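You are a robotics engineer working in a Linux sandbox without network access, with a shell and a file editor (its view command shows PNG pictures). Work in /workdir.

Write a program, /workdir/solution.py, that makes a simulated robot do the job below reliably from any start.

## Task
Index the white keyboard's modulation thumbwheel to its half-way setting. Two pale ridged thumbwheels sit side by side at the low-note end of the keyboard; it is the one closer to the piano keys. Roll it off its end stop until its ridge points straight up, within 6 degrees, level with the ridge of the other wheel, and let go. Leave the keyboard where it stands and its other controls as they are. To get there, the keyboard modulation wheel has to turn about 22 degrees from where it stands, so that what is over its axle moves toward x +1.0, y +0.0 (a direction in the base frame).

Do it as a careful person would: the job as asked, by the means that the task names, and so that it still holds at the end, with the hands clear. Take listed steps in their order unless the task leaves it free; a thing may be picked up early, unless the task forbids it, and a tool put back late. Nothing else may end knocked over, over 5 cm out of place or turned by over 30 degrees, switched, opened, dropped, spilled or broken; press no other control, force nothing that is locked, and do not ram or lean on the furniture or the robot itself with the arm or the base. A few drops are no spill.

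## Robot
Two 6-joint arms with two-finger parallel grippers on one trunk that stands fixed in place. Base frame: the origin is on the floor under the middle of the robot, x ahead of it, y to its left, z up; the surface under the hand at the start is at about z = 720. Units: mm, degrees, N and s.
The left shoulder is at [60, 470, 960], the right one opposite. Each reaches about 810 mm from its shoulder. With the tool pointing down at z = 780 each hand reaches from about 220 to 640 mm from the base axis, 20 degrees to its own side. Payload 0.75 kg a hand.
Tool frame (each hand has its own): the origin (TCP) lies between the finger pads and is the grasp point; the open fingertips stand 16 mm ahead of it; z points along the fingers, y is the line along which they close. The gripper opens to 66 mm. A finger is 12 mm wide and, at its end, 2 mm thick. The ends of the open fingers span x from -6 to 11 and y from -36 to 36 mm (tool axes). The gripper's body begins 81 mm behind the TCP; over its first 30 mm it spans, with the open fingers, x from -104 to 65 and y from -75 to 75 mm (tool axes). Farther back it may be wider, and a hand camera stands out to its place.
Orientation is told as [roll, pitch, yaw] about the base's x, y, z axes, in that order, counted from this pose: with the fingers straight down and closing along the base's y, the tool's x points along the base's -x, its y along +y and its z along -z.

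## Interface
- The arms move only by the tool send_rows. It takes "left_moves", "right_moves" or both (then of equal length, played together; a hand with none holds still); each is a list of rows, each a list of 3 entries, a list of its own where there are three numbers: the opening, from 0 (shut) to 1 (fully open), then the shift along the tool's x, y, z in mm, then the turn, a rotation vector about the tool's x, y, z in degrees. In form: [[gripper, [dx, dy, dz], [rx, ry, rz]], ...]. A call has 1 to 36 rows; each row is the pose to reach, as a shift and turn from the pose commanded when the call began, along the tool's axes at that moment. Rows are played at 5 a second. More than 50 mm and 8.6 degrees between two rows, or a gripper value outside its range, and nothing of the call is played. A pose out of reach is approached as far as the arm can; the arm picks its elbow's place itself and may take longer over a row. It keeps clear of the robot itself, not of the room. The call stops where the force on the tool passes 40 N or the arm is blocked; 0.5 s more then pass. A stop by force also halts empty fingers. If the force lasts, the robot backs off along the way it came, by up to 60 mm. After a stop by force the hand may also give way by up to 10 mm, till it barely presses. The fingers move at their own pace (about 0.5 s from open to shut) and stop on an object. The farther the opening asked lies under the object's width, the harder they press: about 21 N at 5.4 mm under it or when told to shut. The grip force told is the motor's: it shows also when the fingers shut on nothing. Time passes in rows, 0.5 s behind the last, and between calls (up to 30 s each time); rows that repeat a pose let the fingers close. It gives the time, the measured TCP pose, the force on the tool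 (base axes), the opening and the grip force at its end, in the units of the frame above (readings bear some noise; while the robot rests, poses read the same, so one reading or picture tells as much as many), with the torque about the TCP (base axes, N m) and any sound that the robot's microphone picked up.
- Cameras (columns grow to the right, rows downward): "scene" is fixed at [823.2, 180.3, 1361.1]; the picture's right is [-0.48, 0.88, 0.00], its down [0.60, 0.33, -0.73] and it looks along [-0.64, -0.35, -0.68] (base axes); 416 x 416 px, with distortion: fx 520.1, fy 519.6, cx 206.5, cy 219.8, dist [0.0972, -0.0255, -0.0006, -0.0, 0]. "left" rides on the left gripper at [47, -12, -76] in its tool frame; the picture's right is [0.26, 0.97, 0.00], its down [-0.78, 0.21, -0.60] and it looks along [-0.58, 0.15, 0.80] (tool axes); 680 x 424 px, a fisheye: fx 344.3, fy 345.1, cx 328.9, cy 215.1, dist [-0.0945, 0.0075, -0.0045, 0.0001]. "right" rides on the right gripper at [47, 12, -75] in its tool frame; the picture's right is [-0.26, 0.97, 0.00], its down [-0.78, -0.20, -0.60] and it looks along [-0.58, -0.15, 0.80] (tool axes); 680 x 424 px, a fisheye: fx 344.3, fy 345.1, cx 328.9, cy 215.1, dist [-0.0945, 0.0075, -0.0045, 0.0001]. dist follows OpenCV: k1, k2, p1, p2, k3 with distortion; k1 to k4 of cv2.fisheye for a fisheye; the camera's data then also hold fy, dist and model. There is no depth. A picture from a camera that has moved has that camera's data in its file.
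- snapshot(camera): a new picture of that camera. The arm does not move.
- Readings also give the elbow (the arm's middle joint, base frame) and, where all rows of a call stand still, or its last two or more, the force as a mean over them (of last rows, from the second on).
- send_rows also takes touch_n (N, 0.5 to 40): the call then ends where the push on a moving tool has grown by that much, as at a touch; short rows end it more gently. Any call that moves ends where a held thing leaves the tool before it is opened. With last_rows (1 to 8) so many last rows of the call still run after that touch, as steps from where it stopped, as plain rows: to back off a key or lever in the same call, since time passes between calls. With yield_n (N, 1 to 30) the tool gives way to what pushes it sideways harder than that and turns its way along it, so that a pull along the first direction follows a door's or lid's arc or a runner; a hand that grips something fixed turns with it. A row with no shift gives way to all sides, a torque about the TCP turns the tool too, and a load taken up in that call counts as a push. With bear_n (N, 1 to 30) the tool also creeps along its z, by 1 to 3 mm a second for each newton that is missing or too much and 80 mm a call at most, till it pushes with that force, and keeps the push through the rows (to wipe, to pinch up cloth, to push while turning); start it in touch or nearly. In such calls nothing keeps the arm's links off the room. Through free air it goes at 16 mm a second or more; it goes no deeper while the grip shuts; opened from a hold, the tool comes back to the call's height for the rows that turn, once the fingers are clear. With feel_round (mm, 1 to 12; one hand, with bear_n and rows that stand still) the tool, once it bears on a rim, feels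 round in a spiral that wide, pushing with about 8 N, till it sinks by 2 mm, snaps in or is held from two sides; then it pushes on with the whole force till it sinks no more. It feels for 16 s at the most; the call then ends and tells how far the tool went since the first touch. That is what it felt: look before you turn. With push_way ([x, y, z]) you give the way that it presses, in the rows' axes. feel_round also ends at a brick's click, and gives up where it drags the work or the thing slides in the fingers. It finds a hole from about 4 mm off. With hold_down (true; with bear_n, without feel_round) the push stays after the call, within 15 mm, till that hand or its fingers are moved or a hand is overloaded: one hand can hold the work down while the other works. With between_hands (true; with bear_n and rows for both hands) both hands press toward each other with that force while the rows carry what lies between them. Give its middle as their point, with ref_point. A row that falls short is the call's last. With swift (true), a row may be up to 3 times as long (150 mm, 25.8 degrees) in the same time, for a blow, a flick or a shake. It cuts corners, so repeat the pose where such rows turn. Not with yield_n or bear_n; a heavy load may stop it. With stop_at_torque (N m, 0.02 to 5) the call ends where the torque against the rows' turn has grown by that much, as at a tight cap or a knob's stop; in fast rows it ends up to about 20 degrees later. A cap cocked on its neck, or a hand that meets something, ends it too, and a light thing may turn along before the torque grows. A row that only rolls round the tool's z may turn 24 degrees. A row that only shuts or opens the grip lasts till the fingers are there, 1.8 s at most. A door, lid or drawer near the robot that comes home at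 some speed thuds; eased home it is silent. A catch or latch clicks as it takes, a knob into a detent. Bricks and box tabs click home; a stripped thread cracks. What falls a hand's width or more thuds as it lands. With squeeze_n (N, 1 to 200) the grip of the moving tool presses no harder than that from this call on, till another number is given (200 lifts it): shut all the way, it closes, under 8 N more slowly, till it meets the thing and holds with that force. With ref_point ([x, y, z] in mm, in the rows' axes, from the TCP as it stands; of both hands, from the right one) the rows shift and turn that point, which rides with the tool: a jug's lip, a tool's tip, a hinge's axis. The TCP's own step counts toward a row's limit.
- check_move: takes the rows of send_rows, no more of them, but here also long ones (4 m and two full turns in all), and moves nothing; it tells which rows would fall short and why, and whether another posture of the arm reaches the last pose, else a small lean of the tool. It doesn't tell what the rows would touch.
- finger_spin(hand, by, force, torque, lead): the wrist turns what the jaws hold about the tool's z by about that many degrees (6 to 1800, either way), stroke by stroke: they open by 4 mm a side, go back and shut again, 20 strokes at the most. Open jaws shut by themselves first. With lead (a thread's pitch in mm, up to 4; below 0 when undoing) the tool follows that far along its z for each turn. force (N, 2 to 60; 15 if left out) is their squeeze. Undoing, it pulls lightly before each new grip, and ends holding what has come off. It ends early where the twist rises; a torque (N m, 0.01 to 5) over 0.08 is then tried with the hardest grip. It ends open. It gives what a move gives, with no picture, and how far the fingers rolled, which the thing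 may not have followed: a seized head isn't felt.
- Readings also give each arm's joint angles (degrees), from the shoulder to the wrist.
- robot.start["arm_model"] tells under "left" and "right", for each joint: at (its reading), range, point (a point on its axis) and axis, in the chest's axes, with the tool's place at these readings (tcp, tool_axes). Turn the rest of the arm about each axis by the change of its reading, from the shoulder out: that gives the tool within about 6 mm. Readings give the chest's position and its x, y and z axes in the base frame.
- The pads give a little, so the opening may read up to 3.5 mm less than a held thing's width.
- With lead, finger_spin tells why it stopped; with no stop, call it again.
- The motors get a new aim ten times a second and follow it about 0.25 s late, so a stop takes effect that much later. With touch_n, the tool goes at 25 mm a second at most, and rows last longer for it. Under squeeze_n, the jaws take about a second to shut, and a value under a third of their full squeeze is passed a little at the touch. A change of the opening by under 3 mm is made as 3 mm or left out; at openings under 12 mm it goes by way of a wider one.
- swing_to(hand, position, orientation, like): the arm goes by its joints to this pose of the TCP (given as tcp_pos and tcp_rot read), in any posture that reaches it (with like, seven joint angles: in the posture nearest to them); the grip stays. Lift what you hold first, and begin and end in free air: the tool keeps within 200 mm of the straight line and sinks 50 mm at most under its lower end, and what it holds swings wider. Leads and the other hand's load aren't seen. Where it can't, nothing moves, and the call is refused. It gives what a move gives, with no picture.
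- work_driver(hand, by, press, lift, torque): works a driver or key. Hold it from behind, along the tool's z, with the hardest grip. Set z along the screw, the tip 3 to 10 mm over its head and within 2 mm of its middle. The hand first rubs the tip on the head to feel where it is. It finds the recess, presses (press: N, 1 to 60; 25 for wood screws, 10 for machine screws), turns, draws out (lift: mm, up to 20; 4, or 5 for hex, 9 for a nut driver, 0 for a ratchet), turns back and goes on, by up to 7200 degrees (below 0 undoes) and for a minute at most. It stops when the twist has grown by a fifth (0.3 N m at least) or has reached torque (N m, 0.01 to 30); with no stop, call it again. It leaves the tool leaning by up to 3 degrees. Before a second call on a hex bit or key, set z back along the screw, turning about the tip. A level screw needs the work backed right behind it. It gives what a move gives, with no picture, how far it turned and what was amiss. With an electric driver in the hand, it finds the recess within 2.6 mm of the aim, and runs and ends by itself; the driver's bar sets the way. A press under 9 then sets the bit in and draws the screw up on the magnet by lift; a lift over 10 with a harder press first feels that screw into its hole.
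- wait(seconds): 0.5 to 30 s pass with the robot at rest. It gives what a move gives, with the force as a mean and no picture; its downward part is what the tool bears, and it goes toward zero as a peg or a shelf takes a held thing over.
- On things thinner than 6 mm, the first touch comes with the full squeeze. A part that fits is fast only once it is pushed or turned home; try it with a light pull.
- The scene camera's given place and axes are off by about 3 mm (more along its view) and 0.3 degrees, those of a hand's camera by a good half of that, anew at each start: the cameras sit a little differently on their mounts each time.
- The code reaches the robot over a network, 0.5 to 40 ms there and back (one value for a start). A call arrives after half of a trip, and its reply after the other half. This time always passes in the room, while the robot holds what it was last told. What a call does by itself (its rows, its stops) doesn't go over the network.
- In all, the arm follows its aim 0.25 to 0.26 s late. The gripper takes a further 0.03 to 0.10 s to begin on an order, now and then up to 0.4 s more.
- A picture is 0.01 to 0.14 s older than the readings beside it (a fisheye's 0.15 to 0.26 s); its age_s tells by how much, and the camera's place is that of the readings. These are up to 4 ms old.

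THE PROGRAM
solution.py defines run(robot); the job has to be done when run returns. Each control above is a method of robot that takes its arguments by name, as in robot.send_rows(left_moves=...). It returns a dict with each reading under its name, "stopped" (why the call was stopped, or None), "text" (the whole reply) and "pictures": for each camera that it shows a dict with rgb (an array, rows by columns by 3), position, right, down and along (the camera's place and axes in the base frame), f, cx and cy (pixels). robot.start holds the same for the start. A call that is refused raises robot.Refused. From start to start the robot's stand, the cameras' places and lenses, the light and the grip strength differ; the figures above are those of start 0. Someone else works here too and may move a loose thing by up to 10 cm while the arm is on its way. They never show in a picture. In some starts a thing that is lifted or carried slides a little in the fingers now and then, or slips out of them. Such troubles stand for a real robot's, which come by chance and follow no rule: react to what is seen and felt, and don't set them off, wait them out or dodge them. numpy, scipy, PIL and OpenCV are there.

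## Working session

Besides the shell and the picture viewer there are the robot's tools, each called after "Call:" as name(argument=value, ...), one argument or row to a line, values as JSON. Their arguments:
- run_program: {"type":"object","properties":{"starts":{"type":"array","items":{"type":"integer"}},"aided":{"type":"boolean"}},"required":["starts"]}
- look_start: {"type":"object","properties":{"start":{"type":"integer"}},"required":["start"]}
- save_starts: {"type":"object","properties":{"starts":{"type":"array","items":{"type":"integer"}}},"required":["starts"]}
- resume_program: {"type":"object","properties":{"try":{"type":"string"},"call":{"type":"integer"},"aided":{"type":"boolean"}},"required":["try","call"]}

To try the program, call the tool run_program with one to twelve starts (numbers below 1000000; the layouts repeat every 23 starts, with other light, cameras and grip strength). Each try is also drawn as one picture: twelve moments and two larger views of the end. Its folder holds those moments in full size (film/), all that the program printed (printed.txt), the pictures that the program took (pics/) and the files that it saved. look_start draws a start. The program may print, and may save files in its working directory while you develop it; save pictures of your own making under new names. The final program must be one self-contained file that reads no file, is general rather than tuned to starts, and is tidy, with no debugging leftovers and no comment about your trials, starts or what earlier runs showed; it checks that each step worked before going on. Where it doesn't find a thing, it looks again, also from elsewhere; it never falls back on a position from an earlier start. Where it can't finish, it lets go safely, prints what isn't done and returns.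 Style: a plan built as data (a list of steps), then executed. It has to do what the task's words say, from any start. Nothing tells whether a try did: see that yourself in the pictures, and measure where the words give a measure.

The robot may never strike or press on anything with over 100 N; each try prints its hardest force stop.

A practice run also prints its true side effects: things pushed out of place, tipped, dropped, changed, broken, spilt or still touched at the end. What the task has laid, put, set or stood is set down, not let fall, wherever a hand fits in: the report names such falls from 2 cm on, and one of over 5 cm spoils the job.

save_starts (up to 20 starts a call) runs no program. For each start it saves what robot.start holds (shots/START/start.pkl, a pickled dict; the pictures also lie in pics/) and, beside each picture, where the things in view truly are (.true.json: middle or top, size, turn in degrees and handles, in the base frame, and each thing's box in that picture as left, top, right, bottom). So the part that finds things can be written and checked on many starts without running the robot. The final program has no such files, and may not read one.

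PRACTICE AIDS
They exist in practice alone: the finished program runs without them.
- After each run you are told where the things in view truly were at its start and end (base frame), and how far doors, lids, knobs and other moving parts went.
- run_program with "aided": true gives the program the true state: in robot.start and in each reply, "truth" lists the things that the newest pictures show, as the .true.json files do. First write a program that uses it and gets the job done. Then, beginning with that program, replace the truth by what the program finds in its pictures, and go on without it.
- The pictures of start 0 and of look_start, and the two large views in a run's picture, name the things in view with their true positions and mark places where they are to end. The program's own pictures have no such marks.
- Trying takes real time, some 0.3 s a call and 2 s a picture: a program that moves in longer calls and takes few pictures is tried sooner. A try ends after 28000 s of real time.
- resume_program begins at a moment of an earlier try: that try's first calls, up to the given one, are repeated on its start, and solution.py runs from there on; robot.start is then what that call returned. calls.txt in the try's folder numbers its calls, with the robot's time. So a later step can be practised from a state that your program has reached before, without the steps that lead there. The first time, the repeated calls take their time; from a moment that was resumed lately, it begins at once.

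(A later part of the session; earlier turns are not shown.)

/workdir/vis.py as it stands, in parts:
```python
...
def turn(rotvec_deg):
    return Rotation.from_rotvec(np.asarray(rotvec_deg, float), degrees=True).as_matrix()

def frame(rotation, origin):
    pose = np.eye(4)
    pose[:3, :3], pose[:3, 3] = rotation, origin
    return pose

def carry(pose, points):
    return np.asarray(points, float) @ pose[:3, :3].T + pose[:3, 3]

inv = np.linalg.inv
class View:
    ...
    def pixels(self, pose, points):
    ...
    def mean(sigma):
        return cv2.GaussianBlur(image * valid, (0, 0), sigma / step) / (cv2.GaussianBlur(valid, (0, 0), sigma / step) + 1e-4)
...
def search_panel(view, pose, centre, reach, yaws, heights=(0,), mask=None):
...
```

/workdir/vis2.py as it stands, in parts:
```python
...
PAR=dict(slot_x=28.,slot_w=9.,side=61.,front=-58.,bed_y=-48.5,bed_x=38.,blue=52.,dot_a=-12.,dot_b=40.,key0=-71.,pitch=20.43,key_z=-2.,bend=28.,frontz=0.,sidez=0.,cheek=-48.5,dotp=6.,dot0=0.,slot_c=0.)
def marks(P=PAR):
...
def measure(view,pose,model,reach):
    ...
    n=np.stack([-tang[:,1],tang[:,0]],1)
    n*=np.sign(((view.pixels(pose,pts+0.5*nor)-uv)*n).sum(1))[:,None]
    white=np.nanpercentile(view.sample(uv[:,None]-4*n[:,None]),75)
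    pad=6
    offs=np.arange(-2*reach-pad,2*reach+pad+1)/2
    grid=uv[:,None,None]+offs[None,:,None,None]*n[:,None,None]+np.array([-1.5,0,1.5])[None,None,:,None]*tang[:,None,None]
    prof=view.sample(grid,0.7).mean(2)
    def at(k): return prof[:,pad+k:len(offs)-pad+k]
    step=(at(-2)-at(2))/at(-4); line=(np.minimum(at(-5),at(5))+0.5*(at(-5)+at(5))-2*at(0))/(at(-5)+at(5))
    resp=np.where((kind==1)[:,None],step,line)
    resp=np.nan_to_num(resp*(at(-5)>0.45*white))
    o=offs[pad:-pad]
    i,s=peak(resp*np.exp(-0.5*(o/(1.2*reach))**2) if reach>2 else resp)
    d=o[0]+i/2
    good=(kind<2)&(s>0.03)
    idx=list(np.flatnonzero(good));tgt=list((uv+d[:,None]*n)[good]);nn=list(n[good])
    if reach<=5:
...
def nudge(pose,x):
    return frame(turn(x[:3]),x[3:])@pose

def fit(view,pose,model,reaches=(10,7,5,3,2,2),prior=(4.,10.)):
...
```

View /workdir/v/a.png

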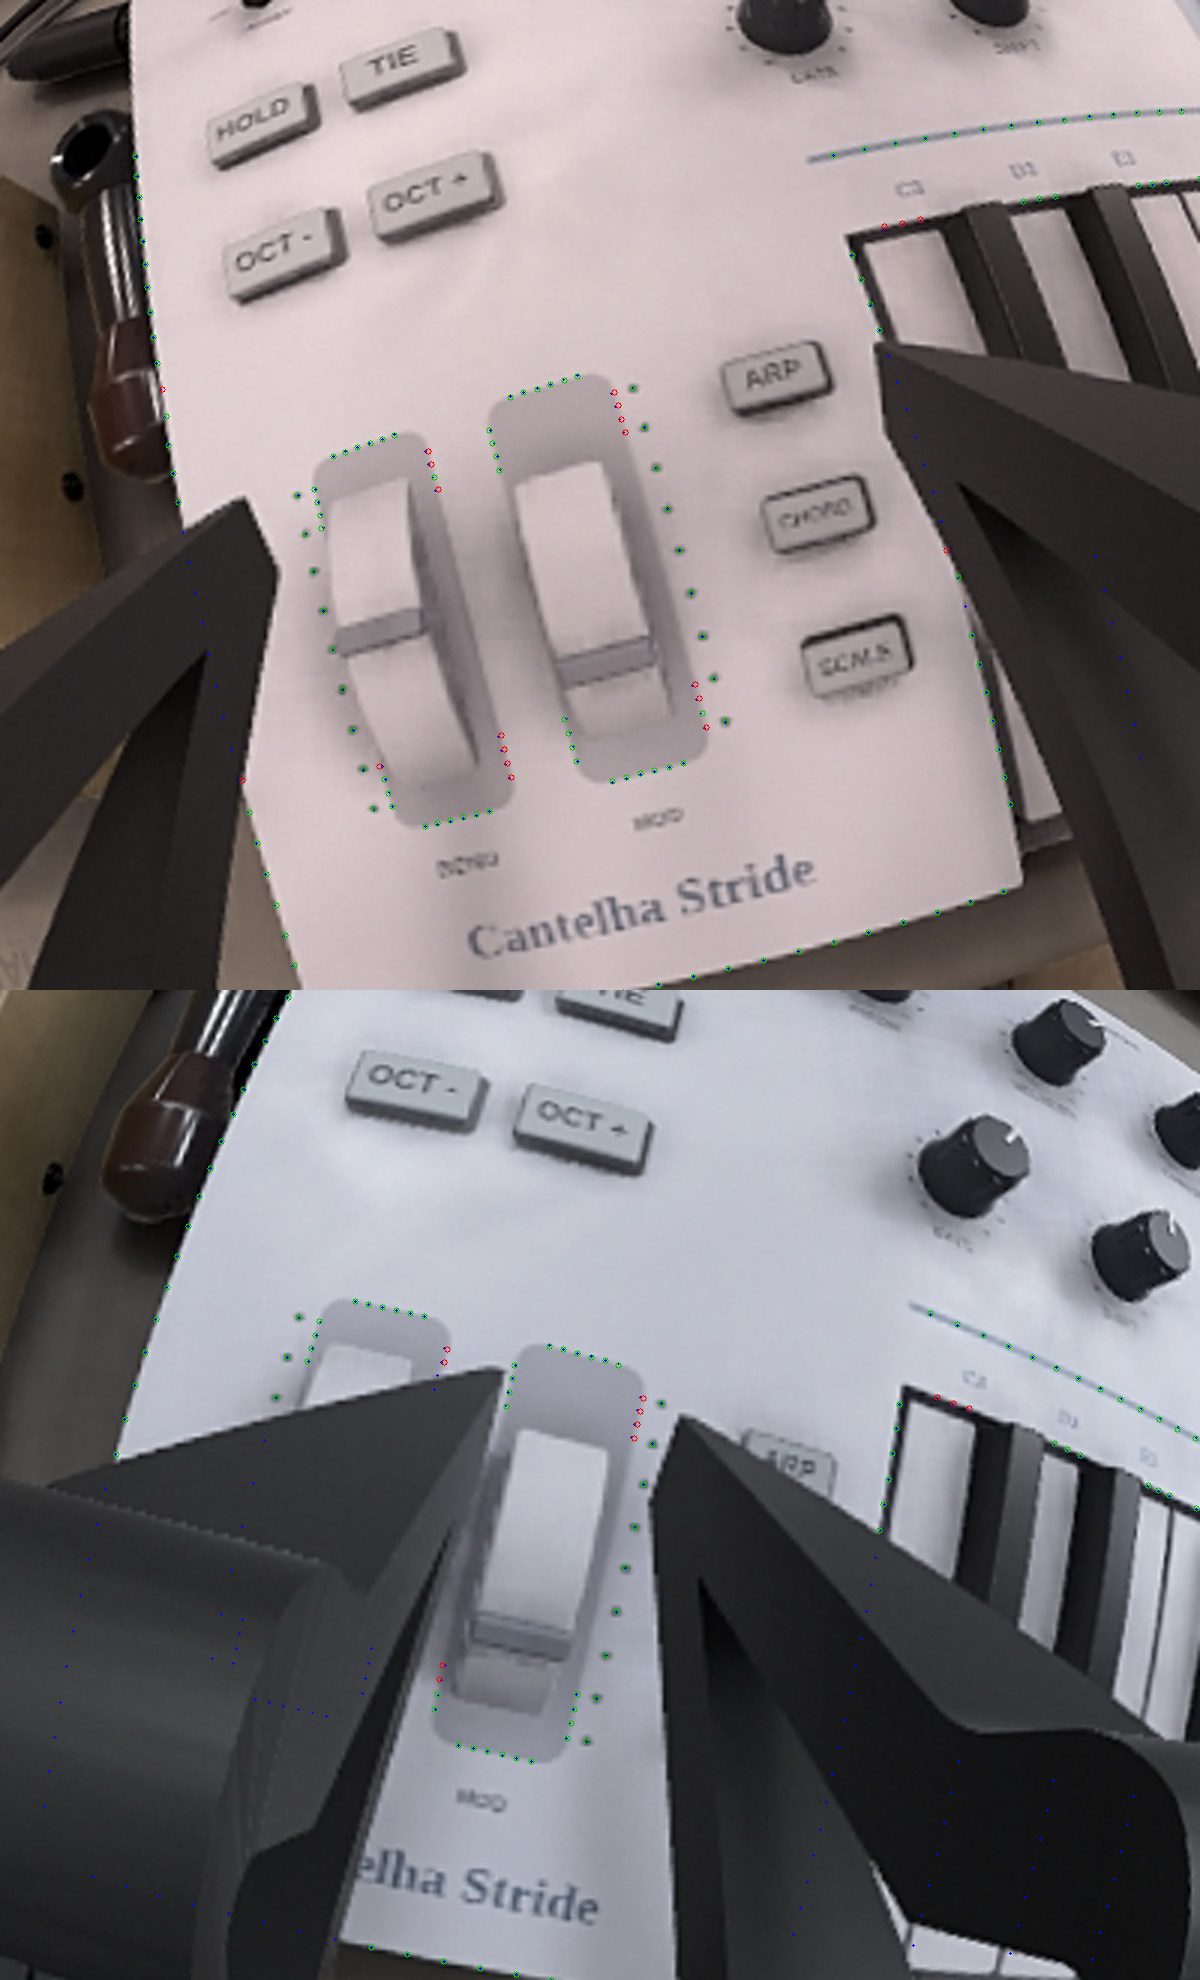

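```bash
cd /workdir; sed -i 's|step=(at(-2)-at(2))/at(-4); line=(np.minimum(at(-5),at(5))+0.5\*(at(-5)+at(5))-2\*at(0))/(at(-5)+at(5))|step=(at(-2)-at(2))/white; line=(0.5*(at(-4)+at(4))-at(0))*(np.minimum(at(-6),at(6))>0.45*white)/white|' vis2.py; grep -n "step=(at" vis2.py
cat > ba.py <<'EOF'
from vis2 import *
import pickle,time,sys
from scipy.optimize import least_squares
np.set_printoptions(precision=2,suppress=True,linewidth=200)
out=pickle.load(open('fits.pkl','rb'))
P=dict(PAR)
keys=['slot_x','slot_w','side','front','bed_y','bed_x','blue','key0','pitch','key_z','bend','frontz','sidez','slot_c','dot_b']
poses=[o[3] for o in out]
for rnd in range(3):
    model=marks(P); obs=[]
    for k,o in enumerate(out):
        poses[k],i=fit(o[2],poses[k],model,(3,2,2)); obs.append(i)
    # Schur-style gauss-newton
    for it in range(4):
        pts=marks(P)[2]; dp=[]
        for kk in keys:
            Q=dict(P);Q[kk]+=1e-3; dp.append(marks(Q)[2])
        S=np.eye(len(keys))*1e-3;g=np.zeros(len(keys));st=[]
        for k,(o,i) in enumerate(zip(out,obs)):
            def res(pose,pts): return ((o[2].pixels(pose,pts[i['idx']])-i['tgt'])*i['n']).sum(1)
            r=res(poses[k],pts); i['r']=r
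            A=np.stack([(res(nudge(poses[k],1e-3*e),pts)-r)/1e-3 for e in np.eye(6)],1)
            B=np.stack([(res(poses[k],p)-r)/1e-3 for p in dp],1)
            w=(1/(1+(r/.4)**2))[:,None]
            Hi=np.linalg.inv(A.T@(w*A)); C=A.T@(w*B)
            S+=B.T@(w*B)-C.T@Hi@C; g+=B.T@(w[:,0]*r)-C.T@Hi@A.T@(w[:,0]*r); st.append((Hi,C,A.T@(w[:,0]*r)))
        d=-np.linalg.solve(S,g)
        for kk,x in zip(keys,d): P[kk]+=x
        for k,(Hi,C,b) in enumerate(st): poses[k]=nudge(poses[k],-Hi@(b+C@d))
    print({k:round(float(P[k]),2) for k in keys},np.median(abs(np.concatenate([i['r'] for i in obs]))))
print(np.sqrt(np.diag(np.linalg.inv(S)))*.3)
names=np.array(marks(P)[0]); allr=np.concatenate([i['r'] for i in obs]); alln=names[np.concatenate([i['idx'] for i in obs])]
for n in dict.fromkeys(names): r=allr[alln==n]; print(n,len(r),np.median(r).round(2),np.median(abs(r)).round(2),(abs(r)>.7).mean().round(2))
for o,pose in zip(out,poses):
    T=o[2].read_pose@inv(pose); print(o[1][:18].ljust(18),T[:3,3],Rotation.from_matrix(T[:3,:3]).as_rotvec(degrees=True))
pickle.dump([(o[0],o[1],o[2],p,i) for o,p,i in zip(out,poses,obs)],open('fits2.pkl','wb'))
EOF
python3 ba.py
```

```text
49:    step=(at(-2)-at(2))/white; line=(0.5*(at(-4)+at(4))-at(0))*(np.minimum(at(-6),at(6))>0.45*white)/white
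{'slot_x': 28.07, 'slot_w': 9.32, 'side': 61.41, 'front': -58.85, 'bed_y': -48.82, 'bed_x': 38.83, 'blue': 52.49, 'key0': -71.24, 'pitch': 20.49, 'key_z': -1.96, 'bend': 28.07, 'frontz': -0.49, 'sidez': -0.77, 'slot_c': -0.1, 'dot_b': 40.3} 0.07222602293363622
{'slot_x': 28.07, 'slot_w': 9.32, 'side': 61.4, 'front': -58.86, 'bed_y': -48.81, 'bed_x': 38.85, 'blue': 52.49, 'key0': -71.25, 'pitch': 20.49, 'key_z': -2.03, 'bend': 28.06, 'frontz': -0.48, 'sidez': -0.76, 'slot_c': -0.1, 'dot_b': 40.29} 0.06496102467149668
{'slot_x': 28.07, 'slot_w': 9.32, 'side': 61.39, 'front': -58.86, 'bed_y': -48.81, 'bed_x': 38.84, 'blue': 52.48, 'key0': -71.25, 'pitch': 20.49, 'key_z': -2.02, 'bend': 28.06, 'frontz': -0.48, 'sidez': -0.75, 'slot_c': -0.1, 'dot_b': 40.29} 0.06449110052159313
[0.01 0.01 0.04 0.03 0.02 0.03 0.04 0.05 0.02 0.09 0.02 0.06 0.08 0.01 0.02]
endm1 211 0.03 0.05 0.0
sidem11 139 0.01 0.08 0.03
sidem1-1 131 -0.01 0.06 0.01
endm-1 204 0.01 0.06 0.02
sidem-11 139 0.12 0.14 0.02
sidem-1-1 141 0.01 0.08 0.0
endb1 221 -0.03 0.05 0.01
sideb11 135 -0.08 0.11 0.01
sideb1-1 138 -0.03 0.11 0.01
endb-1 190 -0.0 0.05 0.0
sideb-11 127 -0.03 0.13 0.03
sideb-1-1 134 -0.04 0.09 0.0
side 872 -0.0 0.05 0.01
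front 479 0.0 0.06 0.02
bedy 683 0.01 0.06 0.0
bedx 416 -0.0 0.08 0.01
blue 447 0.0 0.04 0.0
gap0 187 -0.0 0.04 0.0
gap1 197 -0.01 0.04 0.01
gap2 208 0.01 0.04 0.0
dot0 596 -0.02 0.11 0.01
dot1 556 0.01 0.09 0.01
high               [507.63  -4.22 756.86] [-0.47 -0.19  3.  ]
mid                [506.87  -5.   756.94] [-0.41 -0.3   2.96]
g1                 [506.83  -6.26 757.15] [-0.51 -0.44  2.94]
g0.75              [506.7   -6.68 757.43] [-0.52 -0.52  2.94]
g0.5               [507.13  -6.63 757.22] [-0.55 -0.54  2.93]
g0.25              [507.05  -6.6  757.25] [-0.58 -0.56  2.92]
g0.1               [507.1   -6.67 757.25] [-0.59 -0.57  2.91]
g0                 [506.92  -6.7  757.47] [-0.47 -0.43  2.97]
(-50, 0, 850)      [506.49  -3.69 756.93] [-0.35 -0.08  3.02]
(-60, 0, 810)      [506.23  -3.04 756.7 ] [-0.46 -0.06  3.04]
(-40, 0, 795)      [505.91  -3.68 756.87] [-0.42 -0.09  3.02]
(-20, 0, 795)      [506.3   -4.81 756.9 ] [-0.42 -0.21  3.01]
(-40, -30, 795)    [503.79  -3.57 756.45] [-0.33  0.09  3.1 ]
(-40, 20, 795)     [507.43  -4.06 757.15] [-0.42 -0.26  3.  ]
(-75, 0, 795)      [505.46  -1.89 756.16] [-0.34  0.2   3.09]
(20, 0, 800)       [507.1   -7.06 757.25] [-0.41 -0.45  2.96]
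high               [510.9   36.58 763.23] [ 0.36 -0.78 -0.66]
mid                [509.39  36.3  763.24] [ 0.42 -0.81 -0.72]
g1                 [508.79  36.48 762.68] [ 0.54 -0.78 -0.7 ]
g0.75              [508.46  36.46 762.69] [ 0.52 -0.81 -0.67]
g0.5               [508.58  36.47 762.86] [ 0.51 -0.72 -0.69]
g0.25              [508.87  36.25 762.82] [ 0.51 -0.63 -0.67]
g0.1               [508.61  36.38 762.91] [ 0.49 -0.69 -0.68]
g0                 [508.8   36.26 762.77] [ 0.5  -0.64 -0.68]
(-50, 0, 850)      [510.    35.61 763.59] [ 0.43 -0.73 -0.74]
(-60, 0, 810)      [509.66  34.93 763.73] [ 0.37 -0.77 -0.79]
(-40, 0, 795)      [509.42  34.82 763.73] [ 0.42 -0.82 -0.79]
(-20, 0, 795)      [509.05  35.31 763.4 ] [ 0.46 -0.85 -0.75]
(-40, -30, 795)    [508.99  35.48 764.03] [ 0.41 -0.75 -0.74]
(-40, 20, 795)     [509.05  33.99 763.38] [ 0.47 -0.93 -0.86]
(-75, 0, 795)      [509.33  33.51 763.98] [ 0.37 -0.74 -0.82]
(20, 0, 800)       [509.07  36.48 762.56] [ 0.54 -0.63 -0.66]
high               [500.7  -60.96 752.42] [ 1.64  2.6  -7.18]
(0, 0, 880, [0, 0, [502.11 -64.01 755.59] [ 1.73  2.51 -7.21]
(20, 0, 830, [0, 0 [502.45 -63.57 755.89] [ 1.81  2.49 -7.45]
(20, 0, 805, [0, 0 [504.62 -64.25 757.  ] [ 1.78  2.28 -7.85]
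(-10, 0, 805, [0,  [505.7  -69.05 756.24] [ 1.62  2.35 -8.36]
(-25, 0, 805, [0,  [505.64 -71.48 755.47] [ 1.53  2.19 -8.5 ]
(40, 14, 810, [0,  [503.35 -64.35 756.64] [ 1.89  2.36 -7.61]
(0, -20, 810, [0,  [509.67 -71.79 755.88] [ 1.34  2.01 -8.81]
(0, -20, 810, [0,  [510.24 -72.2  757.04] [ 1.58  2.13 -8.51]
(0, 10, 810, [0, 0 [504.37 -70.39 756.11] [ 1.6   2.72 -8.37]
(0, 40, 810, [0, 0 [500.18 -69.9  755.19] [ 1.36  2.28 -8.04]
(0, 0, 850, [0, 0, [504.2  -69.5  755.27] [ 1.63  2.58 -8.25]
(0, 0, 810, [0, 30 [501.92 -70.97 755.64] [ 0.39  3.21 -7.29]
(0, 0, 810, [0, -2 [509.43 -69.73 752.13] [ 5.68  1.92 -8.05]
```

```bash
cd /workdir; python3 - <<'EOF'
import re
s=open('vis2.py').read()
s=re.sub(r"PAR=dict\(.*\)\n","PAR=dict(slot_x=28.07,slot_w=9.32,side=61.4,front=-58.86,bed_y=-48.81,bed_x=38.84,blue=52.48,dot_a=-12.,dot_b=40.3,key0=-71.25,pitch=20.49,key_z=-2.,bend=28.06,frontz=-.48,sidez=-.75,cheek=-48.5,dotp=6.,dot0=0.,slot_c=-.1)\n",s)
open('vis2.py','w').write(s)
EOF
cat > an8.py <<'EOF'
from vis2 import *
import pickle
out=pickle.load(open('fits2.pkl','rb'))
ims=[]
for k in (0,2,8,9,10,14,16,18,25,26,33,35,41,42,45):
    run,tag,v,pose,i=out[k]
    row=[]
    for y0,th in ((0,-22),(28,0)):
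        u,y=np.meshgrid(np.arange(8,-8,-.1),np.arange(10,-10,-.1),indexing='ij')
        R=turn([0,th,0])
        X=np.stack([u,y+y0,np.full_like(u,32)],-1)@R.T+[0,0,-22]
        uv=v.pixels(pose,X).astype(np.float32)
        im=cv2.remap(v.picture['rgb'],uv[...,0],uv[...,1],cv2.INTER_CUBIC)
        im=np.clip((im-40.)*1.5,0,255).astype(np.uint8)
        for r in (60,100): cv2.line(im,(0,r),(25,r),(255,0,0)); cv2.line(im,(175,r),(200,r),(255,0,0))
        for c in (35,165): cv2.line(im,(c,0),(c,25),(255,0,0))
        c=R.T@(pose[:3,3]-[0,y0,-10-22+42]); c=R.T@(pose[:3,3]-[0,y0,-22])-[0,0,32]
        cv2.putText(im,'%d: %.0f %.0f'%(k,np.degrees(np.arctan2(c[0],c[2])),np.degrees(np.arctan2(c[1],c[2]))),(40,150),0,.5,(0,0,255))
        row.append(im)
    ims.append(np.hstack(row))
cv2.imwrite('v/a.png',np.vstack([np.hstack(ims[r*3:r*3+3]) for r in range(5)])[...,::-1])
EOF
python3 an8.py
```

```text
(no output)
```

View /workdir/v/a.png

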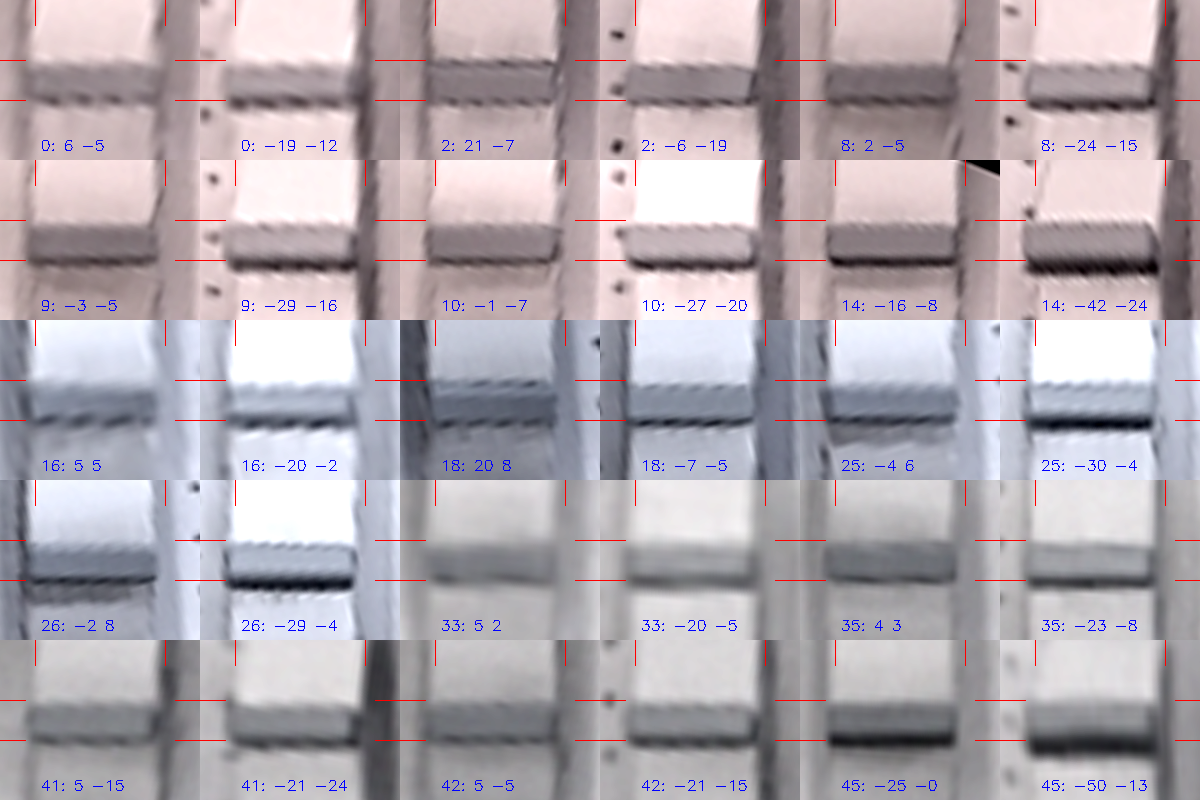

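```bash
cd /workdir; cat > mk.sh <<'EOF'
#!/bin/bash
# usage: mk.sh experiment.py
( cat vis.py; grep -v '^from vis' vis2.py; grep -v '^from vis' ctl.py; cat $1 ) > solution.py
EOF
chmod +x mk.sh
cat > ctl.py <<'EOF'
from vis2 import *
import pickle
np.set_printoptions(precision=2,suppress=True,linewidth=200)
MODEL=marks()
DOWN=np.diag([-1.,1.,-1.])
def tool_axes(rpy): return Rotation.from_euler('xyz',rpy,degrees=True).as_matrix()@DOWN
def rotvec(R): return Rotation.from_matrix(R).as_rotvec(degrees=True)
def leaning(a): return turn([0,-a,0])@np.diag([1.,-1.,-1.])
LOG=[]
class Hand:
    def __init__(s,robot,side):
        s.robot,s.side,s.reading=robot,side,robot.start
        s.aim=s.read_pose(); s.opening=1.0
        s.mount=inv(s.aim)@View(robot.start['pictures'][side]).read_pose
    def read_pose(s): return frame(tool_axes(s.reading[s.side+'_tcp_rot']),s.reading[s.side+'_tcp_pos'])
    def move(s,goal,opening=None,stride=30,rest=1,**kw):
        if opening is not None: s.opening=opening
        d=inv(s.aim)@goal; shift,spin=d[:3,3],rotvec(d[:3,:3])
        n=int(max(1,np.ceil(np.linalg.norm(shift)/stride),np.ceil(np.linalg.norm(spin)/7)))
        rows=[[s.opening,(shift*min(k,n)/n).tolist(),(spin*min(k,n)/n).tolist()] for k in range(1,n+1+rest)]
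        s.reading=s.robot.send_rows(**{s.side+'_moves':rows},**kw); s.aim=goal
        if s.reading['stopped'] or 'reach' in s.reading['text']: print(s.reading['text']); raise RuntimeError('short')
    def shift(s,d,**kw): s.move(frame(np.eye(3),d)@s.aim,**kw)
    def look(s,tag=''):
        r=s.robot.snapshot(camera=s.side); v=View(r['pictures'][s.side])
        s.truth=[o for o in r.get('truth',[]) if 'modulation' in o['name']]
        LOG.append(dict(tag=tag,pic=v.picture,reading={k:x for k,x in s.reading.items() if k not in('pictures','truth')},aim=s.aim.copy(),truth=s.truth,side=s.side,mount=s.mount))
        return v
class Job:
    def __init__(s,robot):
        s.robot=robot
        v=View(robot.start['pictures']['scene'])
        sc,s.panel=search_panel(v,v.read_pose,(500,0,758),330,range(-30,31,5))
        side='right' if s.panel[1,3]<5 else 'left'; s.sg=sg=1 if side=='left' else -1
        s.h=h=Hand(robot,side); o=Hand(robot,'left' if sg<0 else 'right')
        o.move(frame(DOWN,[330,-sg*330,1020]),stride=40)
        h.move(frame(tool_axes([0,0,-sg*90]),[380,sg*200,960]),stride=40,rest=0)
        h.move(frame(tool_axes([0,0,-sg*179]),[400,sg*160,930]),stride=40,rest=0)
        s.seen=None; s.tip=np.array([0.,0,16])
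    def goto_read(s,p,lean=38,**kw):
        R=leaning(lean); s.h.move(s.panel@frame(R,np.array(p)-R@s.tip),**kw)
    def locate(s,tag=''):
        v=s.view=s.h.look(tag)
        if s.seen is None:
            sc,s.seen=search_panel(v,v.read_pose,s.panel[:3,3],120,range(-15,16,3),(-12,0,12))
        s.cam,s.info=fit(v,inv(s.seen)@v.read_pose,MODEL)
        s.seen=v.read_pose@inv(s.cam); s.tool=s.cam@inv(s.h.mount)
        LOG[-1].update(cam=s.cam,tool=s.tool)
        s.at=carry(s.tool,s.tip)
        return s.at
    def correct(s,p,lean=38,**kw):
        Rp=s.panel[:3,:3]; dR=Rp@leaning(lean)@s.tool[:3,:3].T@Rp.T
        tip=carry(s.h.aim,s.tip)+Rp@(np.array(p)-s.at); R=dR@s.h.aim[:3,:3]
        s.h.move(frame(R,tip-R@s.tip),**kw)
    def show(s,tag):
        h=s.h
        print(tag,'tip',s.at,'rot',rotvec(s.tool[:3,:3]@leaning(38).T),'read-aim',carry(h.read_pose(),s.tip)-carry(h.aim,s.tip),'q',np.delete(h.reading[h.side+'_joint angles'],2),'n',(abs(s.info['r'])<.5).sum(),[t['now'] for t in h.truth])
EOF
cat > e1.py <<'EOF'
def run(robot):
    j=Job(robot);h=j.h
    j.goto_read([-55,0,95]); j.locate('high'); j.show('high')
    j.correct([-45,0,65]); j.locate('mid'); j.show('mid')
    j.correct([-38,0,50]); j.locate('cal'); j.show('cal')
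    h.move(h.aim,opening=18/66,rest=4); j.locate('cal2'); j.show('cal2')
    for k in range(4):
        h.shift([3,0,-3]); j.locate('d'); j.show('d')
    for k in range(6):
        h.shift([1,0,-1]); j.locate('d1'); j.show('d1')
    for k in range(10):
        h.shift([1.5,0,0.3]); j.locate('f'); j.show('f')
    for k in range(2):
        h.reading=robot.wait(seconds=2); j.locate('w'); j.show('w')
    for k in range(8):
        h.shift([0,0,4]); j.locate('u'); j.show('u')
    pickle.dump(LOG,open('log.pkl','wb'))
EOF
./mk.sh e1.py
```

```text
(no output)
```

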